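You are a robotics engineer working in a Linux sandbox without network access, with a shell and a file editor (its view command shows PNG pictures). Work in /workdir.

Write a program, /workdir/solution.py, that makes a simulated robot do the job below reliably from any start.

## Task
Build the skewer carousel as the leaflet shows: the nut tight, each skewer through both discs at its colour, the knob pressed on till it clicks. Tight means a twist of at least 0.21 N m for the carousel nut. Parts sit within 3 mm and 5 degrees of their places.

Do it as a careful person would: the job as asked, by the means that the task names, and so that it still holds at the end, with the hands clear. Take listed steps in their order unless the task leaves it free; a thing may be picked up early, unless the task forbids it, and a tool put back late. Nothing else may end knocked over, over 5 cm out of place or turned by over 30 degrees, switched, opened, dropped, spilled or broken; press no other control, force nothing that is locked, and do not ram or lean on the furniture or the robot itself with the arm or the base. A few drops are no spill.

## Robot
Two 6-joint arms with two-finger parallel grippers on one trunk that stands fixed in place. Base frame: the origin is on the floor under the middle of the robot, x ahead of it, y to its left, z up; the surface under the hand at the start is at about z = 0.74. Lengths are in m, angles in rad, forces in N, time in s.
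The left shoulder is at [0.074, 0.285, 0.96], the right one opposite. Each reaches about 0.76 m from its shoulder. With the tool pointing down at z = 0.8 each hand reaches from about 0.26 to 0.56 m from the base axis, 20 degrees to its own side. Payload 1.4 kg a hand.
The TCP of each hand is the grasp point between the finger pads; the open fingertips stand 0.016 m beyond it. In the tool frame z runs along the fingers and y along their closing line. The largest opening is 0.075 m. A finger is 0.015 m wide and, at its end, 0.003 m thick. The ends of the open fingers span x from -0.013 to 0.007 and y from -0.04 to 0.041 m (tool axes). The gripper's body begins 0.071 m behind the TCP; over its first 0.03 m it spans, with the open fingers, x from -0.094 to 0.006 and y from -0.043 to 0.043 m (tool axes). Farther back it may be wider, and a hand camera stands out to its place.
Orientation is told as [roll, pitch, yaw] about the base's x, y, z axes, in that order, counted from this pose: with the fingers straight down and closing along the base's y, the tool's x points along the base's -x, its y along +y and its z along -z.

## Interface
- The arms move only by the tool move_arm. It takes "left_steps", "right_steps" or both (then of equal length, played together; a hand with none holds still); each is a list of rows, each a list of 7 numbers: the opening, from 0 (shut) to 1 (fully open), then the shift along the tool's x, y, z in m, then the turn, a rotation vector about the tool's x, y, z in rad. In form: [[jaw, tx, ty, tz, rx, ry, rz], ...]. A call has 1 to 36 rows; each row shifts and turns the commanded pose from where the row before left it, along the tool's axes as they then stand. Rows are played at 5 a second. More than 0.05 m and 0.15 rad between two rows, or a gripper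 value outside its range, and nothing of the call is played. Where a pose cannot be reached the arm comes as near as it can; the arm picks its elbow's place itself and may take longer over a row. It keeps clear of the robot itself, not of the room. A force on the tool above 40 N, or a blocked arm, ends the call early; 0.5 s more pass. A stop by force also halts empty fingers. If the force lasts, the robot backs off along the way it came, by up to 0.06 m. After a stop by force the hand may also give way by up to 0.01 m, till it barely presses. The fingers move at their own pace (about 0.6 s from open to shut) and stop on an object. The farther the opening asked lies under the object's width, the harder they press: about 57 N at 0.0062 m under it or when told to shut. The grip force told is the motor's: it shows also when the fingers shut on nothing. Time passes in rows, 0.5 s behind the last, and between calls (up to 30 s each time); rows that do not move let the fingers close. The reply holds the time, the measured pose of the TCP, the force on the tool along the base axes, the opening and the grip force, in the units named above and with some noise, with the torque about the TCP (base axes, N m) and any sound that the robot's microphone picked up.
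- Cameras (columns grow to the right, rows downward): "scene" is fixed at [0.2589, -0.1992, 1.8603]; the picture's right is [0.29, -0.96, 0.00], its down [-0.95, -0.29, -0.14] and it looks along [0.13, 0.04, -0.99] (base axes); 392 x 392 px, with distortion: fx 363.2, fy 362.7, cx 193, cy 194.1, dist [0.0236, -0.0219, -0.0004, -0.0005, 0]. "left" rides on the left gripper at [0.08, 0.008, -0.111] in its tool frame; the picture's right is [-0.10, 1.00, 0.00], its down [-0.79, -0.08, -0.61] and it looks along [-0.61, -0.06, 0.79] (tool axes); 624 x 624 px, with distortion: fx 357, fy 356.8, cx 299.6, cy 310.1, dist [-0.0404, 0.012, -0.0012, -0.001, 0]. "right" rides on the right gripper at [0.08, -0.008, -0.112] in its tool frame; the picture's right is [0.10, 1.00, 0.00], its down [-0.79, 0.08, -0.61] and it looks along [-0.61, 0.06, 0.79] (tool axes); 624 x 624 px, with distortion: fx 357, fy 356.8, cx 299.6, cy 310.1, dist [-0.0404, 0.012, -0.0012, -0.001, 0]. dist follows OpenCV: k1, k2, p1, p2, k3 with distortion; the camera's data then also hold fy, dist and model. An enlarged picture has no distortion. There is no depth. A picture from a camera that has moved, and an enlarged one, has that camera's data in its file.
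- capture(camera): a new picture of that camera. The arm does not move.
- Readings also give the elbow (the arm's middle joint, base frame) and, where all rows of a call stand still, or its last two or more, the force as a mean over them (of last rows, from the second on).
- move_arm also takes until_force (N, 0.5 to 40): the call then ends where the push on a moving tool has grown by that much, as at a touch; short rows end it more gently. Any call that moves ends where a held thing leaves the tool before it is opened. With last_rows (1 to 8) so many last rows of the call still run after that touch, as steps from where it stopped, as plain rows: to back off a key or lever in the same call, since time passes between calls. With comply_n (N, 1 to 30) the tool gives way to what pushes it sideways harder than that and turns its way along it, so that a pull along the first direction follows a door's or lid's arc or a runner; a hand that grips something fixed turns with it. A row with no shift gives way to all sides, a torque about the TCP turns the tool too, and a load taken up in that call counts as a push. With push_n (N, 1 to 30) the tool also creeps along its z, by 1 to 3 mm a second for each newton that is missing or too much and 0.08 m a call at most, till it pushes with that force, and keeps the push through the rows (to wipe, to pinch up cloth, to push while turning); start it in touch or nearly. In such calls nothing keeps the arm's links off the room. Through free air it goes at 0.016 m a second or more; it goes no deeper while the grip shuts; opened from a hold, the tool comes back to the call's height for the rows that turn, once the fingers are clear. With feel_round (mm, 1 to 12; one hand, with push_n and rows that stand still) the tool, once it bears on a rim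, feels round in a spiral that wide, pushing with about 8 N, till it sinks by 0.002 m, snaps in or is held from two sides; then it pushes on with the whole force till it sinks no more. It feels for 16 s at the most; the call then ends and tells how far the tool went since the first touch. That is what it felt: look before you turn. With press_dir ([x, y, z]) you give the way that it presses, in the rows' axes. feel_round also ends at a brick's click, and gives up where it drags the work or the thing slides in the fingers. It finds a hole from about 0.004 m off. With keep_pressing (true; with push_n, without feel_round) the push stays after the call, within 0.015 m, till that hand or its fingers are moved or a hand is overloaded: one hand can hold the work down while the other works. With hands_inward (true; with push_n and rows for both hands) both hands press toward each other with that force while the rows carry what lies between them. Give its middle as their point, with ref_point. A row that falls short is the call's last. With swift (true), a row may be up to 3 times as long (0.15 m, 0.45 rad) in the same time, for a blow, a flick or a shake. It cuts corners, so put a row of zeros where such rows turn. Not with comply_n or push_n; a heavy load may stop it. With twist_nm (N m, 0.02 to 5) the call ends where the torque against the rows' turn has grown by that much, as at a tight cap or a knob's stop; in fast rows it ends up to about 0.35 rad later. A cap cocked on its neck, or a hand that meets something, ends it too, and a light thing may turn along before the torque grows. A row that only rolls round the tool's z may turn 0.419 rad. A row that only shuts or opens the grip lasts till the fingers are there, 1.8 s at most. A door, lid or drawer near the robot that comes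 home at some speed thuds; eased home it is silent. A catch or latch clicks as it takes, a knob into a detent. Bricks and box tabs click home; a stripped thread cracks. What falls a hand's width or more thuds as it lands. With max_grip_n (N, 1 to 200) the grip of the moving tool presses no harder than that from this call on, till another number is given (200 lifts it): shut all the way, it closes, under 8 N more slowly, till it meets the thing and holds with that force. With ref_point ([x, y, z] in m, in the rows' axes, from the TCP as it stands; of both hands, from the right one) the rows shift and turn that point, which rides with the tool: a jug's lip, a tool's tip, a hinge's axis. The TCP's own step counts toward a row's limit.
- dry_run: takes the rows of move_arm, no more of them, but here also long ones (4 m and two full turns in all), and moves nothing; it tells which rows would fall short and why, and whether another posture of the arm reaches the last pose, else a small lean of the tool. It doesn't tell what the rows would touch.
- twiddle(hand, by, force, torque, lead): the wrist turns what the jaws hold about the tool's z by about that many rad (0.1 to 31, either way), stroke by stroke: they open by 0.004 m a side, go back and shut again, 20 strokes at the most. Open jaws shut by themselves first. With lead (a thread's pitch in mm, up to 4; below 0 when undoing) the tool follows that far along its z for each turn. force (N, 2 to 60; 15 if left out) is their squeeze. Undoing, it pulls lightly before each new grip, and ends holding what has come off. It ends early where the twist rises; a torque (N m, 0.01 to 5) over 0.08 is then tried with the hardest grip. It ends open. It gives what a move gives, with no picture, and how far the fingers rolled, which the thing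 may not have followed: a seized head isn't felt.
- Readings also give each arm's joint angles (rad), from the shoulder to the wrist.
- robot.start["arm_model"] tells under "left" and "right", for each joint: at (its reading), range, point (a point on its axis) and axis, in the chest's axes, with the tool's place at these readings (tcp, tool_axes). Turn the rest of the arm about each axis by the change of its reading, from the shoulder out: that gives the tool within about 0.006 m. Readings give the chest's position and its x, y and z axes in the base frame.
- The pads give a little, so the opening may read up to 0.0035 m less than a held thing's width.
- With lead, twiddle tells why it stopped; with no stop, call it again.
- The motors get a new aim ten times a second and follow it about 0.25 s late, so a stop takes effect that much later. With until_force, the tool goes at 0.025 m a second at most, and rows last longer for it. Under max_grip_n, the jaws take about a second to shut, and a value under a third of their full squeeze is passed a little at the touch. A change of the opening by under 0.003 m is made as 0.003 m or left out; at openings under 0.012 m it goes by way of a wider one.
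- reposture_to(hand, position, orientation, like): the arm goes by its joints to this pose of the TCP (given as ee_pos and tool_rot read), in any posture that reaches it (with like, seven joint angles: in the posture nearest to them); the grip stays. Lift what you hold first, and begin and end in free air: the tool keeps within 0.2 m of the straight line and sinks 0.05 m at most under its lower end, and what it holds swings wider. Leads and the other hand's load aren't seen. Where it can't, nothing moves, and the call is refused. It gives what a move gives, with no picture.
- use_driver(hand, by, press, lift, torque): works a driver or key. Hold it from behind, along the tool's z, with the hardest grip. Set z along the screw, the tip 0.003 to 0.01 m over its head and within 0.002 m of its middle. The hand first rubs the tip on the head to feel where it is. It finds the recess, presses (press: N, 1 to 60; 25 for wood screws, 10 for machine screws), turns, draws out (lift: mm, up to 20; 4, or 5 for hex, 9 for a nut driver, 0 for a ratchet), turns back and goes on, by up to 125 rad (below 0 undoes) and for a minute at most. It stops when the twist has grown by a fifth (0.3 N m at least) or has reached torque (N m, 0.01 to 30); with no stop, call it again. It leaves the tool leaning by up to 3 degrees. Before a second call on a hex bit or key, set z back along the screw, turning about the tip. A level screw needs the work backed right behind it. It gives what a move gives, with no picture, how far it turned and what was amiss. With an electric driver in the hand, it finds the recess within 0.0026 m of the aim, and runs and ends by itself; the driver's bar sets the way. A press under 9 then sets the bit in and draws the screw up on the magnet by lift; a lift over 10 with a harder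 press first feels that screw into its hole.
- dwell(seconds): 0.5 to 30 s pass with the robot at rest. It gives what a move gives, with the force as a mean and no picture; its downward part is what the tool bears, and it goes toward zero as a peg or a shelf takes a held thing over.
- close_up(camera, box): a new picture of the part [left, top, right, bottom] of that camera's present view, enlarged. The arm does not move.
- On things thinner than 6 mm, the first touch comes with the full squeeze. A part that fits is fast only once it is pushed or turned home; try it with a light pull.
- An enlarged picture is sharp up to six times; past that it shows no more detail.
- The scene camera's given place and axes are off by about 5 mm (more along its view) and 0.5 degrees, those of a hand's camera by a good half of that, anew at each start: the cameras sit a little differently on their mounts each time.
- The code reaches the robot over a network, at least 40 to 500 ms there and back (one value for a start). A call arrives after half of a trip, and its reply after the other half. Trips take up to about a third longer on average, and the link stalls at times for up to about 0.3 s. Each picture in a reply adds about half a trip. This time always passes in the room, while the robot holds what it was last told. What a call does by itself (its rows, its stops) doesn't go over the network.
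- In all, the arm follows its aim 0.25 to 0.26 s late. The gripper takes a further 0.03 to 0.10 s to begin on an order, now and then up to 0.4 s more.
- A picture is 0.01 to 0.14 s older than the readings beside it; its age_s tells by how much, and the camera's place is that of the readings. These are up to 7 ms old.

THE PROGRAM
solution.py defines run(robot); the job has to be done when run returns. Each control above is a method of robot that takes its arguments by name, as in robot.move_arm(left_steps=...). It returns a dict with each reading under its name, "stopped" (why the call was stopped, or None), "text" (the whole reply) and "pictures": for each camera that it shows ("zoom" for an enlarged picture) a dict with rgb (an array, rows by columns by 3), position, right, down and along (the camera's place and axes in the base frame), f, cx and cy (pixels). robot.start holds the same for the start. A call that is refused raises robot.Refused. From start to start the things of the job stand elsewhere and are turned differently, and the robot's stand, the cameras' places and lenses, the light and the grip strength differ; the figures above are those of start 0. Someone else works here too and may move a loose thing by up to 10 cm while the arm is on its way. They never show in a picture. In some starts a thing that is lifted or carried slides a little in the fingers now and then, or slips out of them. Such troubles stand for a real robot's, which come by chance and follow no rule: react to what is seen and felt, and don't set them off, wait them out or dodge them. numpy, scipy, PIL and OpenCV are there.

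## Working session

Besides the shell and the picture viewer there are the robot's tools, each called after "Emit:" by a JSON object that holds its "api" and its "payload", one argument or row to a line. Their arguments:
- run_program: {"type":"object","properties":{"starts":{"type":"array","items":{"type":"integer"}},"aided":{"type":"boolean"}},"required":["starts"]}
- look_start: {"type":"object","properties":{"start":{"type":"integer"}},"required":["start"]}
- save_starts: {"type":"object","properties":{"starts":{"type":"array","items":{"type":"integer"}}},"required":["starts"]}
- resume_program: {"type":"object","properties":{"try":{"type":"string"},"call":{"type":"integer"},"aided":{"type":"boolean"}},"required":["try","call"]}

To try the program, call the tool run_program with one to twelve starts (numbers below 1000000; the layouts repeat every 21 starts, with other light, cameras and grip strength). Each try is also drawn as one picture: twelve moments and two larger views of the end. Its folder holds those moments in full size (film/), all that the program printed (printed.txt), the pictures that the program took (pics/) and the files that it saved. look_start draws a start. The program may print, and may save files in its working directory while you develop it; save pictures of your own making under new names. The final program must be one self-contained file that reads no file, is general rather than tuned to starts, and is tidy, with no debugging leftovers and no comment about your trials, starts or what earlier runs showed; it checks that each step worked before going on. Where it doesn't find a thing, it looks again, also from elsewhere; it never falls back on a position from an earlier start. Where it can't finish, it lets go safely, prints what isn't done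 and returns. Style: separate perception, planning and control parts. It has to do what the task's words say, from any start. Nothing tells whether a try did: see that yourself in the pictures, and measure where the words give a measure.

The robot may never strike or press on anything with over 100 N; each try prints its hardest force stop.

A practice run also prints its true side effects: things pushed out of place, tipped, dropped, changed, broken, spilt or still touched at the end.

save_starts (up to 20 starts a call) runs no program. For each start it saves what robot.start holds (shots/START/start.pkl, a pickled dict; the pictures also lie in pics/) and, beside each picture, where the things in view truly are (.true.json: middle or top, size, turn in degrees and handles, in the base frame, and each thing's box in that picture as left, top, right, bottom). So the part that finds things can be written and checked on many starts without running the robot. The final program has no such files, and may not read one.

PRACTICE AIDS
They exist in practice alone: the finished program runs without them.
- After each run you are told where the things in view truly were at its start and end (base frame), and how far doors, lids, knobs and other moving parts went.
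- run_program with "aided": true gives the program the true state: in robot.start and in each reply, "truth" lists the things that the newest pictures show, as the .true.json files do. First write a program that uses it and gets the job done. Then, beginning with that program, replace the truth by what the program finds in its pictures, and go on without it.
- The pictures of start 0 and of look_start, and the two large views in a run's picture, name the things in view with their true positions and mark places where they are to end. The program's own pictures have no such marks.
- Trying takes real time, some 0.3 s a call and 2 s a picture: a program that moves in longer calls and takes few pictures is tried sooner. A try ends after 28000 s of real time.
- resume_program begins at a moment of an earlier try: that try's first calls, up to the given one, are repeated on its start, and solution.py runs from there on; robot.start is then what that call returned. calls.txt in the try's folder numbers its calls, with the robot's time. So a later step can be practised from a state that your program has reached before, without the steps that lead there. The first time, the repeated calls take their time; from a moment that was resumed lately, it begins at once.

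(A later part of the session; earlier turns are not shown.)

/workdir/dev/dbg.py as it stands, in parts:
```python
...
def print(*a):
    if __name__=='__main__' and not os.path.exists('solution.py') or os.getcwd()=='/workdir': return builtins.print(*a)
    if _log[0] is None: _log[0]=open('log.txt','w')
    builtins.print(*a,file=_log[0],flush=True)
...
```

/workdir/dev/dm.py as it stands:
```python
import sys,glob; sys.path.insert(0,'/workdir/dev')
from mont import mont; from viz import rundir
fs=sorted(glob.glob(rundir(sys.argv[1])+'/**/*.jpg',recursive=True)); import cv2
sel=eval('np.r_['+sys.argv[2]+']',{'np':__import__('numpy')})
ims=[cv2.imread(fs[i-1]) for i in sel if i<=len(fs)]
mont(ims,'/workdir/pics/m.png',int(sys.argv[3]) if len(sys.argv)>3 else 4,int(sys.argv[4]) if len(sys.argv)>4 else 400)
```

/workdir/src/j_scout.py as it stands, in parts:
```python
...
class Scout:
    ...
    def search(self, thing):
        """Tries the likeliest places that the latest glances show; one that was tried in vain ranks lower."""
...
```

```bash
cd /workdir; awk '/FORCED DROP drip/{f=1} f' runs/068_start2107/log.txt | grep -av "wriggle\|travel off" | cut -c1-170 | head -60; echo; awk '/FORCED DROP brass/{f=1} f' runs/068_start23/log.txt | grep -av "wriggle\|travel off\|sink off" | cut -c1-170 | head -70
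```

```text
FORCED DROP drip pan share 0.59 at [287.3 -90.1 972.2]
   HEARD thud at call 158 t=468
Trouble at "put the drip pan on": FORCED: the held thing left the tool
   at call 159 travel < put_in < put < install < attempt
  [65 c176 r] first drip pan 0.63 tilt 0.4 err [-9.1  4.1  2.3] yaw 18.7 true tilt 0
   pairs drip pan 0 0.63 0.83 | drip pan 2 0.45 0.83
   believe low 2 hue 1.00 apart 3.0 0.8
  [66 c178 r] found drip pan 0.64 tilt 0.3 err [-9.1  4.1  2.3] yaw 0.7 true tilt 0
  [67 c178 r] found drip pan 0.83 tilt 0.4 err [-8.1  1.3  1.7] yaw 0.8 true tilt 0
  [68 c180 r] look drip pan 0.80 tilt 0.1 err [-9.1  2.8  2.3] yaw 1.0 true tilt 0 change [-0.4  0.7  0.8] [-0.1  0.1  0.3]
pick drip pan left direct  cost 0.2 lean 50 at [250.2 -91.2 742. ] tilt 0
  [69 c185 l] look drip pan 0.80 tilt 0.7 err [-8.7 -1.8  3.7] yaw 0.3 true tilt 0 change [ 1.4 -4.6  1.7] [-0.7 -0.  -0.7]
  [70 c187 l] look drip pan 0.72 tilt 0.6 err [-11.    0.3   2.9] yaw 0.7 true tilt 0 change [ 0.2 -1.3  1.2] [-0.3 -0.  -0.3]
    c190 l sink off [ 0.4 -0.1  1.4] rot 0.2 F [-0.8  0.8  2.5] Mz -0.02 gap 46.0
    c193 l shut off [ 0.1 -1.3  0.2] rot 0.4 F [ 0.1 -0.5  0.5] Mz 0.00 gap 31.1
  [71 c195 l] load drip pan 0.71 tilt 1.3 err [-10.2   0.2   2.8] yaw 0.7 true tilt 2 change [ 1.3 -1.3  0.6] [ 0.1 -0.4 -0. ]
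   HEARD thud at call 196 t=558
   TEXT call 196 stopped in row 23 (left hand): the held thing left the tool; the commanded pose is now the measured one
Trouble at "put the drip pan on": stopped in row 23 (left hand): the held thing left the tool; the commanded pose is now the measured one
   at call 196 travel < put_in < put < install < attempt
  [72 c228 l] first drip pan 0.42 tilt 9.1 err [-10.    2.7  -6.7] yaw -3.8 true tilt 171
  [73 c230 l] first drip pan 0.43 tilt 8.8 err [-9.9  1.7 -6.8] yaw -4.0 true tilt 171
   pairs drip pan 8 0.43 0.41
   believe low -16 hue 1.00 apart 1.1 0.1
  [74 c234 l] first drip pan 0.41 tilt 9.1 err [-10.    2.8  -6.9] yaw -3.5 true tilt 171
  [75 c236 l] first drip pan 0.42 tilt 9.0 err [-10.9   2.5  -7.3] yaw -3.9 true tilt 171
   pairs drip pan 9 0.42 0.42
   believe low -16 hue 1.00 apart 0.9 0.4
Trouble at "put the drip pan on": no drip pan is to be seen
   at call 244 need < install < attempt
  [76 c273 l] first drip pan 0.43 tilt 9.1 err [-9.2  2.4 -7.1] yaw -4.2 true tilt 171
   pairs drip pan 9 0.43 0.41
   believe low -16 hue 1.00 apart 1.0 0.2
  [77 c277 l] first drip pan 0.41 tilt 9.2 err [-9.8  2.8 -6.9] yaw -3.3 true tilt 171
  [78 c279 l] first drip pan 0.42 tilt 9.0 err [-10.6   2.3  -7.3] yaw -3.5 true tilt 171
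  [79 c281 l] first drip pan 0.44 tilt 9.0 err [-9.8  1.4 -6.7] yaw -4.3 true tilt 171
   pairs drip pan 9 0.44 0.40
   believe low -16 hue 1.00 apart 1.5 0.7
Trouble at "put the drip pan on": no drip pan is to be seen
   at call 289 need < install < attempt
  [80 c318 l] first drip pan 0.42 tilt 9.1 err [-10.1   2.4  -7.1] yaw -2.8 true tilt 171
  [81 c320 l] first drip pan 0.42 tilt 8.9 err [-10.6   2.6  -7.5] yaw -3.1 true tilt 171
   pairs drip pan 8 0.42 0.43
   believe low -16 hue 1.00 apart 0.7 0.4
  [82 c324 l] first drip pan 0.43 tilt 9.1 err [-9.7  1.3 -6.6] yaw -3.1 true tilt 171
   pairs drip pan 9 0.43 0.41
   believe low -16 hue 1.00 apart 1.5 0.3
  [83 c328 l] first drip pan 0.42 tilt 9.1 err [-9.7  2.3 -6.7] yaw -2.7 true tilt 171
Trouble at "put the drip pan on": no drip pan is to be seen
   at call 334 need < install < attempt
  [84 c363 l] first drip pan 0.42 tilt 9.1 err [-10.5   2.3  -7.2] yaw -3.3 true tilt 171
   pairs drip pan 9 0.42 0.43
   believe low -16 hue 1.00 apart 0.9 0.3
  [85 c367 l] first drip pan 0.43 tilt 8.9 err [-9.7  1.5 -6.7] yaw -4.0 true tilt 171
   pairs drip pan 8 0.43 0.42
   believe low -16 hue 1.00 apart 1.7 0.1
  [86 c371 l] first drip pan 0.41 tilt 9.1 err [-9.9  2.5 -6.9] yaw -3.7 true tilt 171
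  [87 c373 l] first drip pan 0.42 tilt 9.0 err [-10.7   2.6  -7.4] yaw -3.7 true tilt 171
   pairs drip pan 8 0.42 0.42
   believe low -16 hue 1.00 apart 1.1 0.4

FORCED DROP brass collar share 0.59 at [423.6 279.9 888.5]
   HEARD thud at call 617 t=1129
Trouble at "put the brass collar on": FORCED: the held thing left the tool
   at call 618 travel < put_in < put < install < attempt
  [123 c632 l] first brass collar 0.74 tilt 90.3 err [-6.6  5.6 -1.8] yaw -39.2 true tilt 90
   pairs brass collar 90 0.74 0.70 | brass collar 89 0.74 0.69 | nut 84 0.59 0.26 | nut 91 0.46 0.29 | nut 103 0.46 0.24
   believe low 7 hue 0.90 apart 0.8 0.4
  [124 c634 l] found brass collar 0.77 tilt 90.2 err [-6.7  5.7 -1.7] yaw 26.6 true tilt 90
  [125 c634 l] found brass collar 0.71 tilt 90.0 err [-6.5  5.9 -0.9] yaw 27.3 true tilt 90
pick brass collar left direct  cost 3.9 lean 65 at [419.4 280.3 764.7] tilt 90
  [126 c636 l] look brass collar 0.70 tilt 90.3 err [-7.9  5.5 -0.4] yaw 27.0 true tilt 90 change [-0.8 -0.6 -1.3] [-0.2  0.2 -0.1]
  [127 c638 l] look brass collar 0.73 tilt 90.3 err [-7.8  5.1 -0.1] yaw 27.0 true tilt 90 change [-0.4 -1.  -1. ] [-0.1  0.1 -0.1]
    c641 l shut off [ 1.4 -0.8  0.8] rot 0.3 F [ 0.6 -0.4  2. ] Mz -0.01 gap 34.8
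  [128 c643 l] load brass collar 0.83 tilt 89.9 err [-6.9  5.5  0.6] yaw 27.0 true tilt 90 change [ 0.2 -0.2 -0.8] [-0.1 -0.  -0. ]
  [129 c647 l] look foot 0.61 tilt 0.3 err [-4.   5.8 -0.9] yaw 0.2 true tilt 0 change [ 1.   1.3 -0.8] [0.  0.2 0.1]
  [130 c648 l] load brass collar 0.91 tilt 1.2 err [-4.4  5.9 -0.7] yaw 0.1 true tilt 1 change [ 0.1 -0.1  0. ] [ 0. -0. -0.]
    c651 l gate off [ 0.2 -0.3 -0.3] rot 0.2 F [-0.3 -0.5 -2.8] Mz -0.01 gap 34.8
    c654 l gate off [ 0.2 -0.3  0.1] rot 0.5 F [-1.1 -0.4 -0.1] Mz 0.06 gap 34.8
BLOCKED at 157.3
BLOCKED at 154.2
BLOCKED at 152.5
BLOCKED at 152.1
  [131 c763 l] slid brass collar 0.74 tilt 14.1 err [-4.6  4.8 -1.9] yaw 3.4 true tilt 14 change [-3.9  3.3  1.1] [ 9.  11.4 -5.1]
RESULT brass collar ok calls 110 swing 15.4 e [1.5 1.  0. ] -7.3
release at 152.4 planned 148.0 seat 148.0
  [132 c769 l] look foot 0.61 tilt 0.5 err [-4.8  4.6 -0.8] yaw 0.0 true tilt 0 change [ 0.9 -1.2 -0.7] [ 0.1  0.3 -0.1]
  [133 c770 l] rider brass collar 0.46 tilt 0.6 err [-5.1  5.6 -4.2] yaw 0.1 true tilt 14 change [ 0.4 -0.1  0.3] [ 0.1  0.2 -0. ]
DONE 7 put the brass collar on call 770 t=1321 real 757
pick nut left direct  cost 1.4 lean 40 at [584.2 -51.3 745.4] tilt 2
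  [134 c774 l] look nut 0.68 tilt 1.9 err [-6.7  6.4 -3. ] yaw 40.1 true tilt 0 change [-0.   3.8 -0.9] [ 1.7 -0.   1.3]
  [135 c776 l] look nut 0.67 tilt 1.1 err [-7.7  3.8 -2.4] yaw 39.2 true tilt 0 change [-1.3  0.1 -0.2] [ 0.4 -0.5  0.2]
    c782 l shut off [-0.2  1.1 -0.1] rot 0.4 F [-1.3  0.6  0.1] Mz -0.03 gap 28.6
  [136 c784 l] load nut 0.77 tilt 1.4 err [-7.   3.6 -1.9] yaw 39.1 true tilt 1 change [ 0.8 -0.7  1.1] [-0.1 -0.4 -0. ]
FORCED DROP nut share 0.43 at [510.5   9.5 926.3]
   HEARD thud at call 786 t=1352
Trouble at "put the nut on": FORCED: the held thing left the tool
   at call 787 travel < put_in < put < install < attempt
  [137 c801 l] first nut 0.55 tilt 91.2 err [-7.2  3.1 -0.5] yaw -0.2 true tilt 90
   pairs nut 91 0.55 0.77 | nut 26 0.42 0.16
   believe low 0 hue 1.00 apart 0.7 1.1
  [138 c803 l] found nut 0.55 tilt 91.2 err [-7.2  3.1 -0.5] yaw -0.2 true tilt 90
  [139 c803 l] found nut 0.69 tilt 89.0 err [-7.7  4.1  0.6] yaw 0.3 true tilt 90
pick nut left direct  cost 3.8 lean 50 at [507.8  17.  754.8] tilt 91
  [140 c805 l] look nut 0.57 tilt 94.0 err [ -6.9   1.9 -13.6] yaw -0.3 true tilt 90 change [ 0.2 13.  -1.5] [-3.2  0.2  0.4]
  [141 c807 l] look nut 0.57 tilt 89.5 err [-6.6  3.9 -2.4] yaw -0.4 true tilt 90 change [0.4 1.8 0.8] [ 2.4 -0.7 -0.6]
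    c816 l shut off [-1.  -0.3  0.3] rot 0.5 F [-2.9  0.9  2.4] Mz -0.02 gap 28.4
  [142 c818 l] slid nut 0.51 tilt 90.7 err [-6.8  2.5 -0.4] yaw 0.4 true tilt 90 change [ 0.3 -0.2 -3. ] [-0.4  0.  -0.1]
  [143 c822 l] look foot 0.59 tilt 0.4 err [-5.9  5.5 -0.6] yaw -0.0 true tilt 0 change [-1.2  1.2 -0.5] [ 0.1  0.2 -0.1]
  [144 c823 l] load nut 0.74 tilt 1.0 err [-4.6  4.6 -0.1] yaw -20.6 true tilt 0 change [ 0.4 -0.3 -0. ] [-0.1  0.   0. ]
    c828 l gate off [ 0.2 -0.5 -0. ] rot 0.3 F [ 1.1 -0.9 -1. ] Mz 0.07 gap 28.4
  [145 c830 l] look foot 0.59 tilt 0.4 err [-5.6  5.7 -0.8] yaw -0.0 true tilt 0 change [-0.6  0.9 -0.7] [0.  0.1 0. ]
  [146 c831 l] load nut 0.73 tilt 0.3 err [-4.1  5.1 -0.7] yaw -20.2 true tilt 1 change [ 0.2 -0.1 -0. ] [-0. -0.  0.]
    c833 l gate off [-0.2 -0.4  0.4] rot 0.2 F [ 3.6 -1.   0.2] Mz -0.03 gap 28.4
release at 169.6 planned 162.0 seat 162.0
  [147 c841 l] look foot 0.67 tilt 0.3 err [-5.4  4.5 -0.7] yaw -0.2 true tilt 0 change [-0.2 -0.7 -0.5] [-0.1 -0.  -0.1]
  [148 c842 l] rider nut 0.49 tilt 0.5 err [-5.3  4.1 -0.4] yaw -19.1 true tilt 0 change [-0.2  0.3  0.5] [ 0.1  0.3 -0. ]
DONE 8 put the nut on call 842 t=1436 real 823
STOPPED
```

View /workdir/runs/068_start2107/film.png

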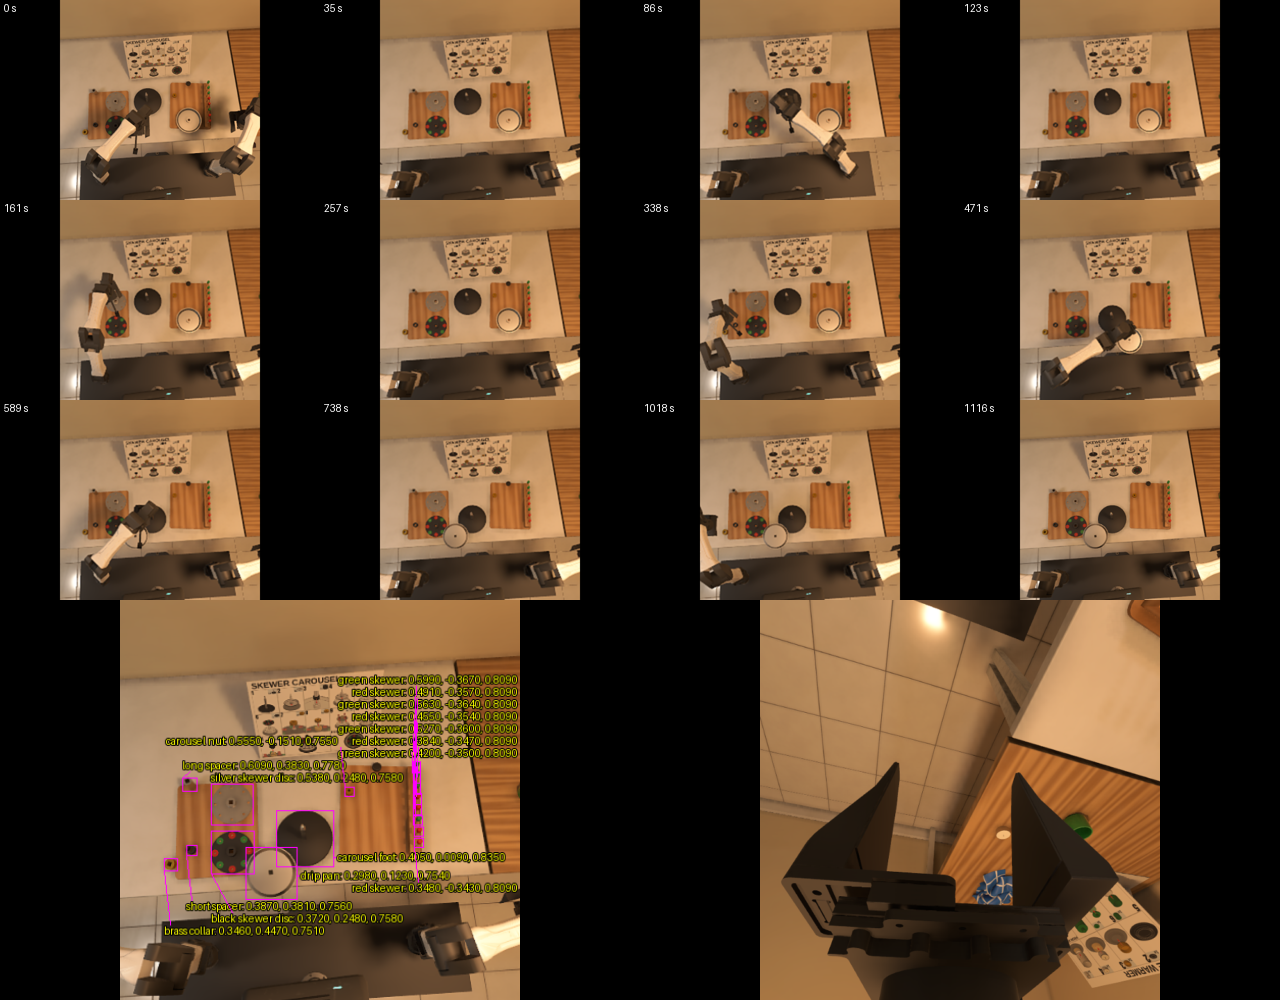

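```bash
cd /workdir; cat dev/blocks.py | head -40; ls runs | sed 's/_start.*//' | uniq -c | tail -32 | tr -s ' \n' ' '; echo; cat dev/exp_bar3.py; cat dev/x_mid.py
```

```text
import sys,glob,re
for pat in sys.argv[1:]:
  for f in sorted(glob.glob('/workdir/runs/%s*/log.txt'%pat)):
    out=[];cur=[];fy=ly=''
    for l in open(f):
        m=re.search(r'\] (look foot|load [a-z ]+|slid [a-z ]+) [01]\.\d\d.*yaw (\S+)',l)
        if m:
            if 'foot' in m[1]: fy=m[2]
            else: ly=m[2]
        if l.startswith('BLOCKED'): cur.append(('s' if 'still' in l else '')+'%.0f'%float(l.split()[-1])+('(%s/%s)'%(fy,ly) if not cur and 140<float(l.split()[-1])<162 else ''))
        if l.startswith('DONE') and cur: out.append(' '.join(l.split()[2:-6]).replace('put ','').replace('the ','')[:14]+':'+','.join(cur[:6])); cur=[]
    print(f[14:-8],' | '.join(out))
 1 035 1 036 1 037 5 038 1 039 1 040 1 041 5 042 5 043 1 044 1 045 1 046 1 047 1 048 1 049 1 050 1 051 1 052 5 053 1 054 1 055 1 056 5 057 5 058 5 061 5 062 2 063 3 064 4 065 5 066 1 067 5 068 
_rng=[None]; _once=set()
def _r(job):
    if _rng[0] is None: _rng[0]=np.random.default_rng(int(job.things[0].T[0,3]*1e6))
    return _rng[0]
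_pbt=Handling.pass_bar_top; _lower=Handling.lower; _pick=Handling.pick_up
def pbt(self,hand,d):
    rng=_r(self.world); e=np.zeros(3); y=0
    if ('e',d.part) not in _once:
        _once.add(('e',d.part))
        a=rng.uniform(0,6.28); m=rng.uniform(1,3)*MM; e=np.array((m*math.cos(a),m*math.sin(a),0)); y=rng.choice([-1,1])*rng.uniform(3,9)*DEG
        d.seen=d.seen@upright(e,y)
    n=hand.robot.n; h=hand.hold; r='ok'
    try: _pbt(self,hand,d)
    except Trouble as t: r=str(t); raise
    finally:
        n=hand.robot.n-n; self.eyes.look_at_load(hand)
        print('RESULT',d.part.name,r,'calls',n,'swing %.1f'%(norm(difference(h,hand.hold)[3:])/DEG),'e',e*1000,'%.1f'%(y/DEG))
def lower(self,hand,d):
    _lower(self,hand,d)
    if d.part.square and ('l',d.part) not in _once and _r(self.world).random()<FORCE:
        _once.add(('l',d.part)); raise Trouble('FORCED in lower')
    _once.add(('l',d.part))
def pick(self,things,d):
    hand=_pick(self,things,d)
    if d.part in SWING and ('s',d.part) not in _once:
        _once.add(('s',d.part)); real=Planner.setting_down; n=[0]
        def fake(*a):
            n[0]+=1
            return None if n[0]<=SWING[d.part] else real(*a)
        Planner.setting_down=fake
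        try: self.put_down(hand)
        finally: Planner.setting_down=real; print('RESULT put down',d.part.name,'option',n[0])
        raise Trouble('FORCED put down')
    return hand
Handling.pass_bar_top=pbt; Handling.lower=lower; Handling.pick_up=pick
_put=Handling.put_in; _follow=Hand.follow; _arm=[None]; _mid={}; _run1=Job.run
def put(self,hand,d):
    _arm[0]=_mid.pop(d.part,None)
    try: _put(self,hand,d)
    finally: _arm[0]=None
def follow(self,path,keep=True,**o):
    if _arm[0] is None or self.load is None or keep: return _follow(self,path,keep,**o)
    share,_arm[0]=_arm[0],None; c=self.commands(path,keep); k=max(1,int(share*len(c)))
    self.send(c[:k]); p=apply(self.pose@self.hold,self.load.middle); print('FORCED DROP',self.load.name,'share %.2f at'%share,p/MM)
    opening=self.opening; self.set_jaws(jaw_room(self.load)-6*MM); self.set_jaws(0); self.command=self.read_joints; self.sure=False
    return 'FORCED: the held thing left the tool'
def run1(self):
    rng=np.random.default_rng(int(abs(self.robot.start['right_ee_pos'][1]*1e4+self.robot.start['left_ee_pos'][0]*1e5))+SEED)
    for k in rng.choice(len(DROPS),N_MID,replace=False): _mid[DROPS[k]]=rng.uniform(*SHARE)
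    _run1(self)
Handling.put_in=put; Hand.follow=follow; Job.run=run1
```

```bash
cd /workdir; cat src/d_parts.py | sed -n 1,178p
```

```text
# ======================================================================================
# The things of the job (millimetres; origin under the middle, square holes along x and y)
# ======================================================================================

TABLE = 0.74
BOARD = TABLE + 8 * MM
HOLE_CIRCLE = 56 * MM
QUARTER = math.pi / 2


class Part:
    """rings: (inner radius, outer radius, bottom, top) of what it is made of. band: radius, bottom and top
    of the wall that the fingers take. seat: its height on the foot. detail: bottom and top of a slender
    stretch that is worth a picture of its own. turns: the poses in which it looks and fits the same.
    shown: as much of its shape as can be counted on to show where it stands. point: its sharp end alone.
    stem: a second band, for holding it while the other hand takes the first."""

    def __init__(self, name, material, shape, rings, band, seat=0.0, detail=(), reversible=False):
        self.name, self.material, self.shape, self.seat = name, material, shape, seat * MM
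        self.shown, self.point, self.stem = shape, None, None
        self.rings, self.band = np.array(rings) * MM, np.array(band) * MM
        self.square, self.flat = bool(shape.lines or shape.bar), shape.radius > 0.05
        self.middle = np.array([0, 0, shape.height / 2])
        self.points = np.vstack([ring(r, z, 4 + int(400 * r)) for inner, outer, low, high in self.rings
                                 for r in np.arange(outer, inner + 0.1 * outer, -0.025)
                                 for z in np.linspace(low, high, 2 + int((high - low) / 0.015))])
        _, radius, bottom, top = max(self.rings, key=lambda row: row[1])
        self.core = UP * (bottom + top) / 2
        self.flesh = np.vstack([ring(0.6 * radius, bottom + share * (top - bottom), 8) for share in (0.25, 0.75)])
        self.detail = np.array([p for z in detail for p in ring(12 * MM, z * MM, 4)])
        flips = [np.eye(4)] + [pose(rot_x(math.pi), 2 * self.middle)] * reversible
        self.turns = np.array([pose(rot_z(a * DEG)) @ flip for flip in flips
                               for a in range(0, 360, 90 if self.square else 15)])

    @property
    def widths(self):
        """The openings at which the fingers can hold it."""
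        return [2 * band[0] for band in (self.band, self.stem) if band is not None]

    def distance(self, points):
        """Distance of points, given in the part's frame, from its surface."""
        rho, z = np.hypot(points[..., 0], points[..., 1]), points[..., 2]
        return np.min([corner_distance(np.maximum(rho - outer, inner - rho if inner else -1),
                                       np.maximum(z - top, bottom - z))
                       for inner, outer, bottom, top in self.rings], 0)


def box(xs, ys, zs):
    return Block(list(itertools.product(xs, ys, zs)))


def slab(length, width, height):
    return box((-length / 2, length / 2), (-width / 2, width / 2), (0, height))


def corner_distance(a, b):
    return np.hypot(np.maximum(a, 0), np.maximum(b, 0)) + np.minimum(np.maximum(a, b), 0)


def square(z, half=7.0):
    corners = [(half, half, z), (-half, half, z), (-half, -half, z), (half, -half, z)]
    return [(corners[i], corners[i - 1]) for i in range(4)]


def eight_holes(z, radius):
    return [(x, y, z, radius) for x, y, _ in ring(HOLE_CIRCLE / MM, 0, 8)]


def sleeve(name, material, radius, height, seat):
    shape = Shape([(0, 0, ''), (radius, 0, 'es'), (radius, height, 'e'), (0, height, '')],
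                  square(height) + square(0))
    return Part(name, material, shape, [(0, radius, 0, height)], (radius, 0, height), seat, reversible=True)


def disc(name, material, spots, seat):
    shape = Shape([(0, 0, ''), (70, 0, 'e'), (70, 4, 'e'), (16, 4, 'es'), (16, 20, 'e'), (0, 20, '')],
                  square(20), spots)
    return Part(name, material, shape, [(0, 70, 0, 4), (0, 16, 0, 20)], (16, 4, 20), seat)


def skewer(colour):
    head = [(2, 99.6, ''), (6.6, 99.6, 'e'), (7.5, 100.5, 'cs'), (7.5, 120.2, 'c'), (5.7, 122, 'e'), (0, 122, '')]
    part = Part(colour + ' skewer', colour, Shape([(0, 0, ''), (0.9, 0, 'es'), (2, 5.7, 's')] + head),
                [(0, 2, 0, 100), (0, 7.5, 100, 122)], (7.5, 100, 122), 32.4, detail=(-8, 16))
    part.stem = np.array([2, 48, 72]) * MM
    part.shown = Shape([(0, 0, ''), (2, 0, ''), (2, 75, 's')] + head)
    part.point = Shape([(0, 0, ''), (0.9, 0, 'es'), (2, 5.7, 's'), (2, 8, ''), (0, 8, '')], rough=0.17)
    return part


FOOT = Part('foot', 'black',
            Shape([(0, 0, ''), (94, 0, 'e'), (94, 8, 'e'), (90, 12, 'c'), (6.4, 12, ''), (6.4, 153.2, ''),
                   (3.8, 160, 's'), (3.8, 188.3, ''), (2.9, 189.8, 'e'), (0, 189.8, '')],
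                  bar=[(6.75, 12), (6.75, 153.2), (4.1, 159.9)]),
            [(0, 94, 0, 12), (0, 8.5, 0, 158), (0, 4, 0, 190)], (6.75, 8, 153), detail=(135, 192))
PAN = Part('drip pan', 'steel',
           Shape([(0, 0, ''), (71, 0, 'es'), (79.5, 14, ''), (83, 14, 'e'), (83, 16, 'e'), (77.8, 16, 'e'),
                  (69, 3, 'e'), (16, 3, 'es'), (16, 20, 'e'), (0, 20, '')], square(20)),
           [(0, 72, 0, 3), (70, 83, 0, 16), (0, 16, 0, 20)], (16, 3, 20), 12)
SHORT_SPACER = sleeve('short spacer', 'black', 15, 16, 32)
SILVER_DISC = disc('silver disc', 'steel', eight_holes(4, 4.25), 48)
LONG_SPACER = sleeve('long spacer', 'steel', 14, 60, 68)
BLACK_DISC = disc('black disc', 'black', eight_holes(4.4, 3.0) + eight_holes(4.4, 11.6), 128)
COLLAR = sleeve('brass collar', 'brass', 18, 14, 148)
NUT = Part('nut', 'brass',
           Shape([(0, 0, ''), (9, 0, 'es'), (9, 3, ''), (14.1, 4.4, 'c'), (14.9, 5.2, 'cs'), (14.9, 13.8, 'c'),
                  (14.1, 15, 'e'), (0, 15, '')], spots=[(0, 0, 15, 4.33), (0, 0, 0, 4.33)], rough=0.45),
           [(0, 9, 0, 4), (0, 15, 4, 15)], (15, 2, 15), 162)
KNOB = Part('knob', 'black',
            Shape([(0, 0, ''), (9.6, 0, 'es'), (9.6, 7.2, 'es'), (15.35, 10, 'cs'), (16, 11, 'cs'), (16, 21, 'cs'),
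                   (14.5, 23.3, 'cs'), (11.7, 24, 'c'), (0, 24, '')], spots=[(0, 0, 0, 4.3)]),
            [(0, 9.6, 0, 10), (0, 16, 10, 24)], (16, 9, 23), 181)
SKEWERS = skewer('red'), skewer('green')
STACK = [PAN, SHORT_SPACER, SILVER_DISC, LONG_SPACER, BLACK_DISC, COLLAR]
LOOK_ALIKES = [(SHORT_SPACER, KNOB), (COLLAR, NUT)]
KIT = [PAN, SILVER_DISC, BLACK_DISC, *4 * SKEWERS, LONG_SPACER, SHORT_SPACER, KNOB, COLLAR, NUT]
STUD_TOP, BAR_TOP, THREAD_TOP, PITCH = FOOT.shape.height, 154 * MM, 169 * MM, 1.25 * MM
UPPER_HOLES, LOWER_HOLES = BLACK_DISC.seat + 4.4 * MM, SILVER_DISC.seat + 4 * MM
RACK_WIDTH, RACK_HEIGHT, RACK_END = 44 * MM, 42 * MM, 32 * MM


# ======================================================================================
# The hand's own shape (millimetres, tool frame)
# ======================================================================================

FULL_OPENING = 0.075
PAD, FINGERTIPS = np.array([(2, 0, 11), (3, 0, 16)]) * MM
FINGER_SECTIONS = np.array([(16, -7, 2.3), (-11.5, -25.2, 7.1), (-40, -44, 19), (-62, -58, 24)])
FINGER_EDGE = 6.5
GRIPPER_BODY = box((-0.096, 0.008), (-0.045, 0.045), (-0.058, -0.101))
WRIST_AND_CAMERA = [box((-0.08, -0.008), (-0.036, 0.036), (-0.1, -0.2)),
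                    box((-0.01, 0.106), (-0.026, 0.026), (-0.103, -0.14))]


def finger_shape(opening):
    """The edges of the fingers that the hand's camera sees."""
    g, x, lines = opening / 2 / MM, FINGER_EDGE, []
    for s in (1, -1):
        outer = [(x, s * (g + t), z) for z, _, t in FINGER_SECTIONS[:3]]
        inner = [(x, s * g, 16)] + [(back, s * g, z) for z, back, _ in FINGER_SECTIONS[:3:2]]
        lines += [(inner[0], outer[0]), *zip(outer, outer[1:]), *zip(inner, inner[1:])]
    shape = Shape([(0, 0, ''), (0.01, 0, '')], lines)
    shape.radius = 0.02
    return shape


def hand_blocks(opening):
    """The fingers and the gripper's body as solids."""
    g = opening / 2 / MM
    fingers = [[(x, s * y, z + 0.5) for z, back, t in FINGER_SECTIONS for x in (FINGER_EDGE + 0.5, back - 1)
                for y in (g - 0.2, g + t + 0.5)] for s in (1, -1)]
    return [Block(np.array(corners) * MM) for corners in fingers] + [GRIPPER_BODY]


def arm_solids(linkage, q, opening):
    """Hand and forearm as (solid, pose)."""
    T, joints, _ = linkage.frames(q)
    corners = np.array(list(itertools.product((-0.035, 0.035), repeat=3)))
    links = [Block(np.vstack([a + corners, b + corners]) - T[:3, 3]) for a, b in zip(joints[2:4], joints[3:5])]
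    hand = [(block, T) for block in hand_blocks(opening) + WRIST_AND_CAMERA]
    return hand + [(link, pose(p=T[:3, 3])) for link in links]


def hand_balls(opening):
    """Centres and radii of balls that fill the hand; those of the fingertips come first."""
    g, balls = opening / 2 / MM, []
    for z in (14.9, 10, 5, 0, -6, -13, -21, -30, -40, -52, -62):
        back, t = (np.interp(-z, -FINGER_SECTIONS[:, 0], FINGER_SECTIONS[:, i]) for i in (1, 2))
        r = min(t / 2, 7)
        for x in np.linspace(FINGER_EDGE - r, back + r, 2 + int((FINGER_EDGE - back) / (4 + 1.2 * r))):
            balls += [(x, s * y, z, r) for s in (1, -1) for y in {g + r, g + t - r}]
    balls += [(x, y, z, 8) for x in np.linspace(-87, -1, 7) for y in np.linspace(-36, 36, 6) for z in (-78, -96)]
    balls += [(-44, 0, z, 33) for z in (-115, -140)] + [(x, 0, -123, 12) for x in range(0, 80, 14)]
    balls += [(88, y, -121, 18) for y in (-8, 8)]
    balls = np.array(balls) * MM
    return balls[:, :3], balls[:, 3]
```

```bash
cd /workdir; python3 dev/blocks.py 056 057 058 061 062 2>&1 | cut -c1-260; awk '/FORCED DROP silver/{f=1} f' runs/068_start44/log.txt | grep -a "wriggle\|BLOCKED" | cut -c1-110 | sed -n 1,58p
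```

```text
056_start55 
057_start35 nut:190,190,189 | red skewer 2:131 | green skewer 1:132 | green skewer 3:131 | green skewer 4:132
057_start37 drip pan:154(2.2/-0.7),154 | green skewer 4:131
057_start38 nut:189,190,190 | red skewer 2:132 | red skewer 4:131,132,131,132,132 | knob:190,190
057_start39 short spacer:153(2.6/1.2) | red skewer 1:130
057_start40 drip pan:188,188,188 | brass collar:154(-0.4/0.2) | nut:189
061_start1016 green skewer 1:131,132,131 | green skewer 2:132 | green skewer 4:132
061_start1024 
061_start1025 
061_start1034 drip pan:150(-0.8/0.2),152,150,157,152,158 | short spacer:154(2.7/0.3)
061_start97 long spacer:154(-0.8/-6.0) | nut:190,191,190 | red skewer 2:132 | knob:190,190
BLOCKED at 153.7
    c338 l wriggle 9 off [1.  0.5 2.7] rot 1.4 F [-13.2   5.8  13.9] Mz 0.17 gap 30.9
    c339 l wriggle 10 off [2.  0.3 2.7] rot 2.7 F [-6.7  2.6 11.9] Mz 0.05 gap 30.9
    c340 l wriggle 11 off [ 2.4 -0.   2.3] rot 4.1 F [-6.   3.2  7.6] Mz 0.04 gap 30.9
    c341 l wriggle 12 off [ 1.8 -0.5  1. ] rot 5.5 F [-4.3  2.7  2.7] Mz 0.03 gap 30.9
BLOCKED at 150.1
    c345 l wriggle 9 off [0.3 0.3 2.7] rot 0.9 F [-7.1  4.2  7. ] Mz -0.03 gap 30.9
    c346 l wriggle 10 off [0.1 0.  2.6] rot 1.7 F [-4.6  3.3  6.9] Mz -0.23 gap 30.9
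    c347 l wriggle 11 off [0.8 0.2 2.5] rot 3.6 F [-4.   4.1  5.4] Mz -0.23 gap 30.9
    c348 l wriggle 12 off [ 0.6 -0.3  2.9] rot 4.5 F [-3.   2.5  2.1] Mz -0.21 gap 30.9
    c349 l wriggle 13 off [0.9 0.  2.6] rot 6.1 F [-4.9  3.5  4.4] Mz -0.27 gap 30.9
    c350 l wriggle 12 off [ 0.6 -0.5  2.6] rot 5.5 F [ 0.3 -1.3  3.8] Mz -0.15 gap 30.9
    c351 l wriggle 11 off [ 0.6 -0.4  2.5] rot 4.9 F [-1.6 -1.9  4.2] Mz 0.17 gap 30.9
    c352 l wriggle 10 off [ 0.6 -0.6  2.1] rot 4.3 F [-4.6 -0.9  7. ] Mz 0.50 gap 30.9
    c353 l wriggle 11 off [0.8 0.2 2.1] rot 4.8 F [-5.5  2.8  4.1] Mz 0.21 gap 30.9
    c354 l wriggle 12 off [ 0.5 -0.   2.3] rot 5.5 F [-4.8  4.7  5.1] Mz -0.24 gap 30.9
    c355 l wriggle 13 off [0.7 0.3 2.4] rot 6.2 F [-0.6  0.5  4.3] Mz -0.30 gap 30.9
    c356 l wriggle 12 off [ 0.6 -0.6  2.3] rot 5.7 F [-0.2 -1.1  3.2] Mz 0.01 gap 30.9
    c357 l wriggle 11 off [ 0.6 -0.5  2.2] rot 5.2 F [-1.4 -2.6  3.4] Mz 0.26 gap 30.9
    c358 l wriggle 12 off [ 0.6 -0.5  2.3] rot 5.7 F [-2.6  2.9  1.1] Mz -0.05 gap 30.9
    c359 l wriggle 13 off [ 0.5 -0.6  2.4] rot 6.0 F [-2.8  2.6  1.5] Mz -0.36 gap 30.9
    c360 l wriggle 12 off [ 0.6 -0.7  2.1] rot 5.8 F [-3.2  1.3  1.5] Mz 0.05 gap 30.9
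    c361 l wriggle 11 off [ 0.7 -0.7  1.9] rot 5.1 F [-4.1  0.   3.8] Mz 0.41 gap 30.9
    c362 l wriggle 12 off [ 0.6 -0.2  2.1] rot 5.7 F [-4.8  4.5  1.7] Mz -0.03 gap 30.9
    c363 l wriggle 13 off [ 0.6 -0.6  2. ] rot 6.4 F [-3.7  3.8  4.7] Mz -0.34 gap 30.9
    c364 l wriggle 12 off [ 0.7 -0.7  2. ] rot 6.0 F [-1.8  0.7  2.1] Mz 0.06 gap 30.9
    c365 l wriggle 11 off [ 0.7 -0.7  1.9] rot 5.3 F [-2.5 -2.3  4.3] Mz 0.39 gap 30.9
    c366 l wriggle 12 off [ 0.8 -0.2  1.9] rot 5.8 F [-3.   1.7  0.3] Mz 0.13 gap 30.9
    c367 l wriggle 13 off [ 0.1 -0.9  2.2] rot 6.3 F [-0.3  3.1  0.1] Mz -0.37 gap 30.9
    c368 l wriggle 12 off [ 0.4 -0.7  2.2] rot 6.1 F [ 0.3 -1.3  2.5] Mz 0.06 gap 30.9
BLOCKED at 148.2
    c372 l wriggle 9 off [0.6 1.  3.4] rot 1.3 F [-6.3  5.1  6.9] Mz -0.29 gap 30.9
    c373 l wriggle 8 off [ 0.1 -0.1  3. ] rot 0.8 F [-7.4  0.1 11. ] Mz 0.21 gap 30.9
    c374 l wriggle 7 off [ 0.2 -0.2  2.5] rot 0.5 F [-8.8 -0.5 11.4] Mz 0.49 gap 30.9
    c375 l wriggle 8 off [0.7 1.1 2.8] rot 0.6 F [-7.7  3.   6.5] Mz 0.14 gap 30.9
    c376 l wriggle 9 off [1.  1.1 2.7] rot 1.1 F [-9.1  4.8  9.9] Mz 0.03 gap 30.9
    c377 l wriggle 10 off [0.7 0.7 3. ] rot 2.2 F [-5.8  4.6  6.9] Mz -0.46 gap 30.9
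    c378 l wriggle 9 off [ 0.3 -0.1  3. ] rot 1.6 F [-5.9  1.3  5.4] Mz 0.03 gap 30.9
    c379 l wriggle 8 off [ 0.3 -0.3  2.9] rot 0.8 F [-5.1 -1.6  5.5] Mz 0.41 gap 30.9
    c380 l wriggle 9 off [1.1 1.3 2.8] rot 1.8 F [-8.9  4.8  8.7] Mz -0.03 gap 30.9
    c381 l wriggle 10 off [0.9 0.9 2.8] rot 2.2 F [-7.4  6.4  8.3] Mz -0.43 gap 30.9
    c382 l wriggle 9 off [ 0.4 -0.1  2.8] rot 1.6 F [-5.2 -0.9  8.6] Mz 0.08 gap 30.9
    c383 l wriggle 8 off [ 0.5 -0.1  2.7] rot 1.0 F [-6.6  0.1  6.5] Mz 0.47 gap 30.9
    c384 l wriggle 9 off [1.2 1.2 2.6] rot 1.7 F [-9.3  4.   8.4] Mz 0.14 gap 30.9
    c385 l wriggle 10 off [1.  0.8 2.8] rot 2.0 F [-6.6  4.6  6.3] Mz -0.43 gap 30.9
    c386 l wriggle 9 off [0.7 0.2 2.8] rot 1.7 F [-4.9 -0.4  7.1] Mz 0.10 gap 30.9
    c387 l wriggle 8 off [ 0.3 -0.3  2.8] rot 1.3 F [-5.2  0.   6.2] Mz 0.34 gap 30.9
    c388 l wriggle 9 off [0.7 0.5 2.9] rot 1.7 F [-6.8  3.6  4.9] Mz 0.09 gap 30.9
    c389 l wriggle 10 off [0.8 0.7 3.3] rot 1.8 F [-3.6  3.6  3.3] Mz -0.43 gap 30.9
    c390 l wriggle 9 off [0.8 0.4 2.9] rot 1.7 F [-4.5  2.2  6.4] Mz 0.05 gap 30.9
    c391 l wriggle 8 off [ 0.5 -0.2  2.5] rot 1.2 F [-9.4  0.1  7. ] Mz 0.53 gap 30.9
    c392 l wriggle 9 off [1.1 0.9 2.8] rot 1.7 F [-7.3  3.9  4.5] Mz 0.06 gap 30.9
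    c393 l wriggle 10 off [0.7 0.  2.9] rot 2.0 F [-4.4  4.7  6.2] Mz -0.43 gap 30.9
    c394 l wriggle 9 off [ 0.6 -0.1  2.9] rot 1.6 F [-4.8 -0.3  6.9] Mz 0.16 gap 30.9
    c395 l wriggle 8 off [ 0.7 -0.1  2.7] rot 1.2 F [-8.  -0.5  7.5] Mz 0.47 gap 30.9
BLOCKED at 147.5
BLOCKED at 150.0
    c414 l wriggle 9 off [0.8 1.2 3.1] rot 1.1 F [-8.5  4.1  8.6] Mz -0.13 gap 30.9
```

```bash
cd /workdir; python3 - <<'E'
import re,glob,collections,numpy as np
S=collections.defaultdict(list); odd=[]
for f in glob.glob('runs/0[4-6]*/log.txt'):
    for l in open(f,errors='ignore'):
        m=re.search(r'\] rider ([a-z ]+) ([01]\.\d\d) tilt (\S+) err \[(.*?)\] yaw (\S+)(?: true tilt (\d+))?',l)
        if m:
            t=int(m[6] or 0); t=min(t,180-t)
            if t>4: odd.append((f[5:-8],m[1],m[2],m[4],t))
            else: S[m[1]].append(float(m[2]))
for k,v in S.items(): print(k,len(v),np.round(np.sort(v)[:8],2),'median',np.median(v))
for o in odd: print(o)
E
```

```text
drip pan 34 [0.6  0.62 0.63 0.66 0.67 0.67 0.67 0.69] median 0.74
short spacer 32 [0.55 0.57 0.67 0.67 0.68 0.69 0.7  0.7 ] median 0.75
silver disc 53 [0.61 0.63 0.63 0.66 0.67 0.68 0.68 0.69] median 0.75
long spacer 29 [0.54 0.59 0.62 0.63 0.63 0.64 0.65 0.66] median 0.69
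black disc 29 [0.64 0.72 0.75 0.75 0.76 0.77 0.77 0.77] median 0.8
brass collar 27 [0.64 0.65 0.71 0.74 0.74 0.74 0.76 0.77] median 0.77
nut 68 [0.38 0.39 0.42 0.42 0.44 0.44 0.45 0.45] median 0.535
red skewer 88 [0.   0.   0.   0.04 0.46 0.46 0.46 0.48] median 0.58
green skewer 82 [0.   0.   0.   0.   0.   0.   0.03 0.35] median 0.58
('068_start23', 'brass collar', '0.46', '-5.1  5.6 -4.2', 14)
```

```bash
cd /workdir; python3 dev/dm.py 068_start23 130:134 4 380; cat src/c_fit.py | sed -n 150,337p
```

```text
        self._tones = {}

    def tones(self, blur):
        """The picture on a logarithmic scale, so that edges in shade count as edges in light do."""
        if blur not in self._tones:
            smooth = cv2.GaussianBlur(self.rgb.astype(np.float32), (0, 0), blur)
            self._tones[blur] = np.log(smooth + 16)
        return self._tones[blur]

    def project(self, X):
        X = np.asarray(X, float)
        return X[..., :2] / np.maximum(X[..., 2:], 1e-6) * self.f + self.centre

    def ray(self, pixel):
        xy = (np.asarray(pixel, float) - self.centre) / self.f
        return unit(np.concatenate([xy, np.ones_like(xy[..., :1])], -1))

    def inside(self, pixels, margin=0):
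        return ((pixels >= margin) & (pixels <= self.size - 1 - margin)).all(-1)

    def tones_at(self, X):
        pixels = np.float32(self.project(X)).reshape(1, -1, 2)
        return cv2.remap(self.tones(2.0), pixels, None, cv2.INTER_LINEAR, borderMode=cv2.BORDER_REPLICATE)[0]


def hidden(X, screens):
    """Which camera-frame points lie behind one of the screens, given as (body, pose in the camera)."""
    covered = np.zeros(len(X), bool)
    for body, T in screens:
        back = inverse(T)
        covered |= body.hides(apply(back, X), back[:3, 3])
    return covered


class Outline:
    """The visible edge points of a shape at pose T (camera frame) in a picture."""

    def __init__(self, picture, shape, T, screens=(), pitch=7.0):
        eye = inverse(T)[:3, 3]
        distance = norm(eye - [0, 0, shape.height / 2])
        self.coarse = round(2 * max(picture.coarse, shape.rough * picture.f / distance)) / 2
        P, D = shape.outline(eye, pitch * distance / picture.f)
        X = apply(T, P)
        keep = (X[:, 2] > 0.02) & picture.inside(picture.project(X), 4)
        keep[keep] = ~(shape.hides(P[keep], eye) | hidden(X[keep], screens))
        self.points, X, D = P[keep], X[keep], D[keep] @ T[:3, :3].T
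        self.pixels = picture.project(X)
        slant = X[:, :2] / X[:, 2:]
        along = D[:, :2] - slant * D[:, 2:]
        self.weight = np.clip(norm(along, axis=1), 0.15, 1.0)
        self.tangent = unit(along)
        self.normal = self.tangent[:, ::-1] * [-1, 1]
        rate = np.c_[self.normal, -(self.normal * slant).sum(1)] * (picture.f / X[:, 2:]) @ T[:3, :3]
        self.jacobian = np.c_[rate, np.cross(self.points, rate)]

    def responses(self, picture, reach):
        """Offsets along the normals, and how clearly the picture has an edge at each of them."""
        stride, reach = max(self.coarse, reach / 16), max(reach, 3 * self.coarse)
        steps = np.arange(-int(reach / stride) - 2, int(reach / stride) + 3) * stride
        tones = picture.tones(round(max(1.0, 0.8 * stride), 1))
        lanes = []
        for lane in np.array([-2.5, 0.0, 2.5]) * self.coarse:
            at = (self.pixels + lane * self.tangent)[:, None] + steps[:, None] * self.normal[:, None]
            lanes.append(cv2.remap(tones, at.astype(np.float32), None, cv2.INTER_LINEAR,
                                   borderMode=cv2.BORDER_REPLICATE))
        mean = sum(lanes) / 3
        across = norm(mean[:, 2:] - mean[:, :-2], axis=2) / (2 * stride)
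        along = norm(lanes[2] - lanes[0], axis=2)[:, 1:-1] / (5 * self.coarse)
        low, mid, high = across[:, :-2], across[:, 1:-1], across[:, 2:]
        peak = (mid >= low) & (mid > high)
        offsets = steps[2:-2] + stride * np.where(peak, (high - low) / (2 * (2 * mid - low - high) + 1e-9), 0)
        grain = 2.5 * np.median(along) + 0.004 / stride
        clarity = peak * mid ** 2 / (mid ** 2 + grain ** 2 + (3 * along[:, 1:-1]) ** 2)
        return offsets, clarity ** 2


class Fit:
    """A fitted pose (camera frame), its covariance, and as its score the share of the outline that lies on
    edges (less where these all run one way). The merit also counts how long that outline is."""

    def __init__(self, T, score, covariance=None, length=0.0):
        self.T, self.score, self.covariance = T, score, covariance
        self.merit = score * length ** 0.4


def spread(shift_sigma, tilt_sigma, yaw_sigma=None):
    """Information matrix of a guess with these uncertainties, in the shape's own axes."""
    shifts = np.broadcast_to(shift_sigma, 3)
    return np.diag(np.r_[shifts, tilt_sigma, tilt_sigma, yaw_sigma or tilt_sigma] ** -2.0)


def fit_shape(pictures, shape, T, information, screens=(), reaches=(12, 6, 3), guess=None):
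    """Moves the pose until the shape's outline lies on the edges of pictures taken from one place."""
    guess = T if guess is None else guess
    score, normal = 0.0, information
    for reach in reaches:
        outlines = [(p, Outline(p, shape, T, screens)) for p in pictures]
        outlines = [(o, *o.responses(p, reach)) for p, o in outlines if len(o.points)]
        if sum(len(o.points) for o, _, _ in outlines) < 12:
            return Fit(T, 0.0)
        J, weight, normals = (np.concatenate([getattr(o, name) for o, _, _ in outlines])
                              for name in ('jacobian', 'weight', 'normal'))
        offsets, clarity = (np.concatenate([o[i] for o in outlines]) for i in (1, 2))
        away, d, coarse = difference(guess, T), np.zeros(6), outlines[0][0].coarse
        for sigma in np.geomspace(max(0.55 * reach, 1.2 * coarse), max(0.2 * reach, 0.9 * coarse), 6):
            miss = offsets - (J @ d)[:, None]
            match = clarity * np.exp(-0.5 * (miss / sigma) ** 2)
            w = weight / (match.sum(1) + 0.15) / (2 * sigma) ** 2
            normal = J.T @ (J * (w * match.sum(1))[:, None]) + information
            d = d + np.linalg.solve(normal, J.T @ (w * (match * miss).sum(1)) - information @ (away + d))
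        miss = offsets - (J @ d)[:, None]
        met = (clarity * np.exp(-0.5 * (miss / (1.5 * coarse)) ** 2)).max(1)
        found, due = (np.linalg.det(normals.T * w @ normals + 1e-3 * np.eye(2)) for w in (weight * met, weight))
        score = min(np.average(met, weights=weight), 1.4 * math.sqrt(found / due))
        T = T @ twist(d)
    return Fit(T, score, np.linalg.inv(normal), weight.sum())


class EdgeMap:
    """A small copy of a picture that tells, for each of several directions, where such edges run."""

    DIRECTIONS = 12

    def __init__(self, picture, scale, reach):
        self.scale, self.reach = scale, int(reach / scale) + 1
        small, clear = self.shrink(picture.tones(1.0)), self.shrink(picture.clear) > 0.99
        gx, gy = (cv2.Scharr(small, -1, *d) / 32 for d in ((1, 0), (0, 1)))
        xx, yy, xy = (gx * gx).sum(2), (gy * gy).sum(2), (gx * gy).sum(2)
        energy = xx + yy
        clarity = clear * energy / (energy + 6 * np.median(energy[clear]) + 0.015 ** 2)
        slope = 0.5 * np.arctan2(2 * xy, xx - yy)
        self.layers = []
        for k in range(self.DIRECTIONS):
            match = (clarity * np.cos(slope - k * math.pi / self.DIRECTIONS) ** 12).astype(np.float32)
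            match = cv2.GaussianBlur(cv2.dilate(match, np.ones((2, 2))), (0, 0), 0.8)
            self.layers.append(self.pad(match - 0.5 * cv2.blur(match, (15, 15))))

    def shrink(self, image):
        return cv2.resize(np.float32(image), None, fx=1 / self.scale, fy=1 / self.scale, interpolation=cv2.INTER_AREA)

    def pad(self, layer):
        """A layer in whole hundredths, with a rim for the shifts."""
        return np.pad(np.int8(np.rint(100 * layer)), (self.reach, self.reach + 2))

    def means(self, layers, pixels, weights=None):
        """Mean of what the layers hold at the pixels, for every shift of them within reach."""
        n, weights = 2 * self.reach + 1, np.ones(len(pixels)) if weights is None else weights
        total = np.zeros((n, n), np.float32)
        for layer, (u, v), w in zip(layers, (pixels / self.scale + 0.5).astype(int), weights):
            total += np.float32(w) * layer[v:v + n, u:u + n]
        return total / max(100 * np.sum(weights), 1e-6)

    def scores(self, outline, balanced=False):
        """How well the outline lies on edges, for every shift; balanced asks for edges both ways."""
        angles = np.arctan2(outline.normal[:, 1], outline.normal[:, 0])
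        directions = np.rint(angles / math.pi * self.DIRECTIONS).astype(int) % self.DIRECTIONS
        main = np.cos(2 * angles - np.angle(outline.weight @ np.exp(2j * angles))) > 0
        a, b = (self.means([self.layers[k] for k in directions[group]], outline.pixels[group], outline.weight[group])
                for group in (main, ~main))
        mean = b + (a - b) * (outline.weight @ main / max(outline.weight.sum(), 1e-6))
        return np.minimum(mean, 1.15 * np.sqrt(a.clip(0) * b.clip(0))) if balanced else mean

    def peaks(self, scores, count):
        """The best scores, each with its shift in the picture."""
        for _ in range(count):
            v, u = np.unravel_index(scores.argmax(), scores.shape)
            yield float(scores[v, u]), (np.array([u, v]) - self.reach) * self.scale
            scores[max(0, v - 4):v + 5, max(0, u - 4):u + 5] = -1


def search_shape(pictures, shape, guesses, slack, information, screens=(), tries=4):
    """Fits of the shape, best first, near the guessed poses; slack is how far aside it may lie."""
    picture = pictures[0]
    middle = np.array([0, 0, shape.height / 2])
    pixels_per_metre = picture.f / norm(apply(guesses[0], middle))
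    scale = float(np.clip(pixels_per_metre * shape.radius / 22, 1.5, 4.0))
    edges, starts = EdgeMap(picture, scale, slack * pixels_per_metre), []
    for T in guesses:
        outline = Outline(picture, shape, T, screens, pitch=3.5 * scale)
        if len(outline.points) >= 10:
            at = picture.project(apply(T, middle))
            length = outline.weight.sum() ** 0.4
            starts += [(score * length, pose(turn_onto(picture.ray(at), picture.ray(at + step))) @ T)
                       for score, step in edges.peaks(edges.scores(outline), 2)]
    starts.sort(key=lambda s: -s[0])
    reaches = (4 * scale, 2.5 * scale, 1.5 * scale + 1, 3)
    fits = [fit_shape(pictures, shape, T, information, screens, reaches) for _, T in starts[:tries]]
    return sorted(fits, key=lambda f: -f.merit) or [Fit(guesses[0], 0.0)]
```

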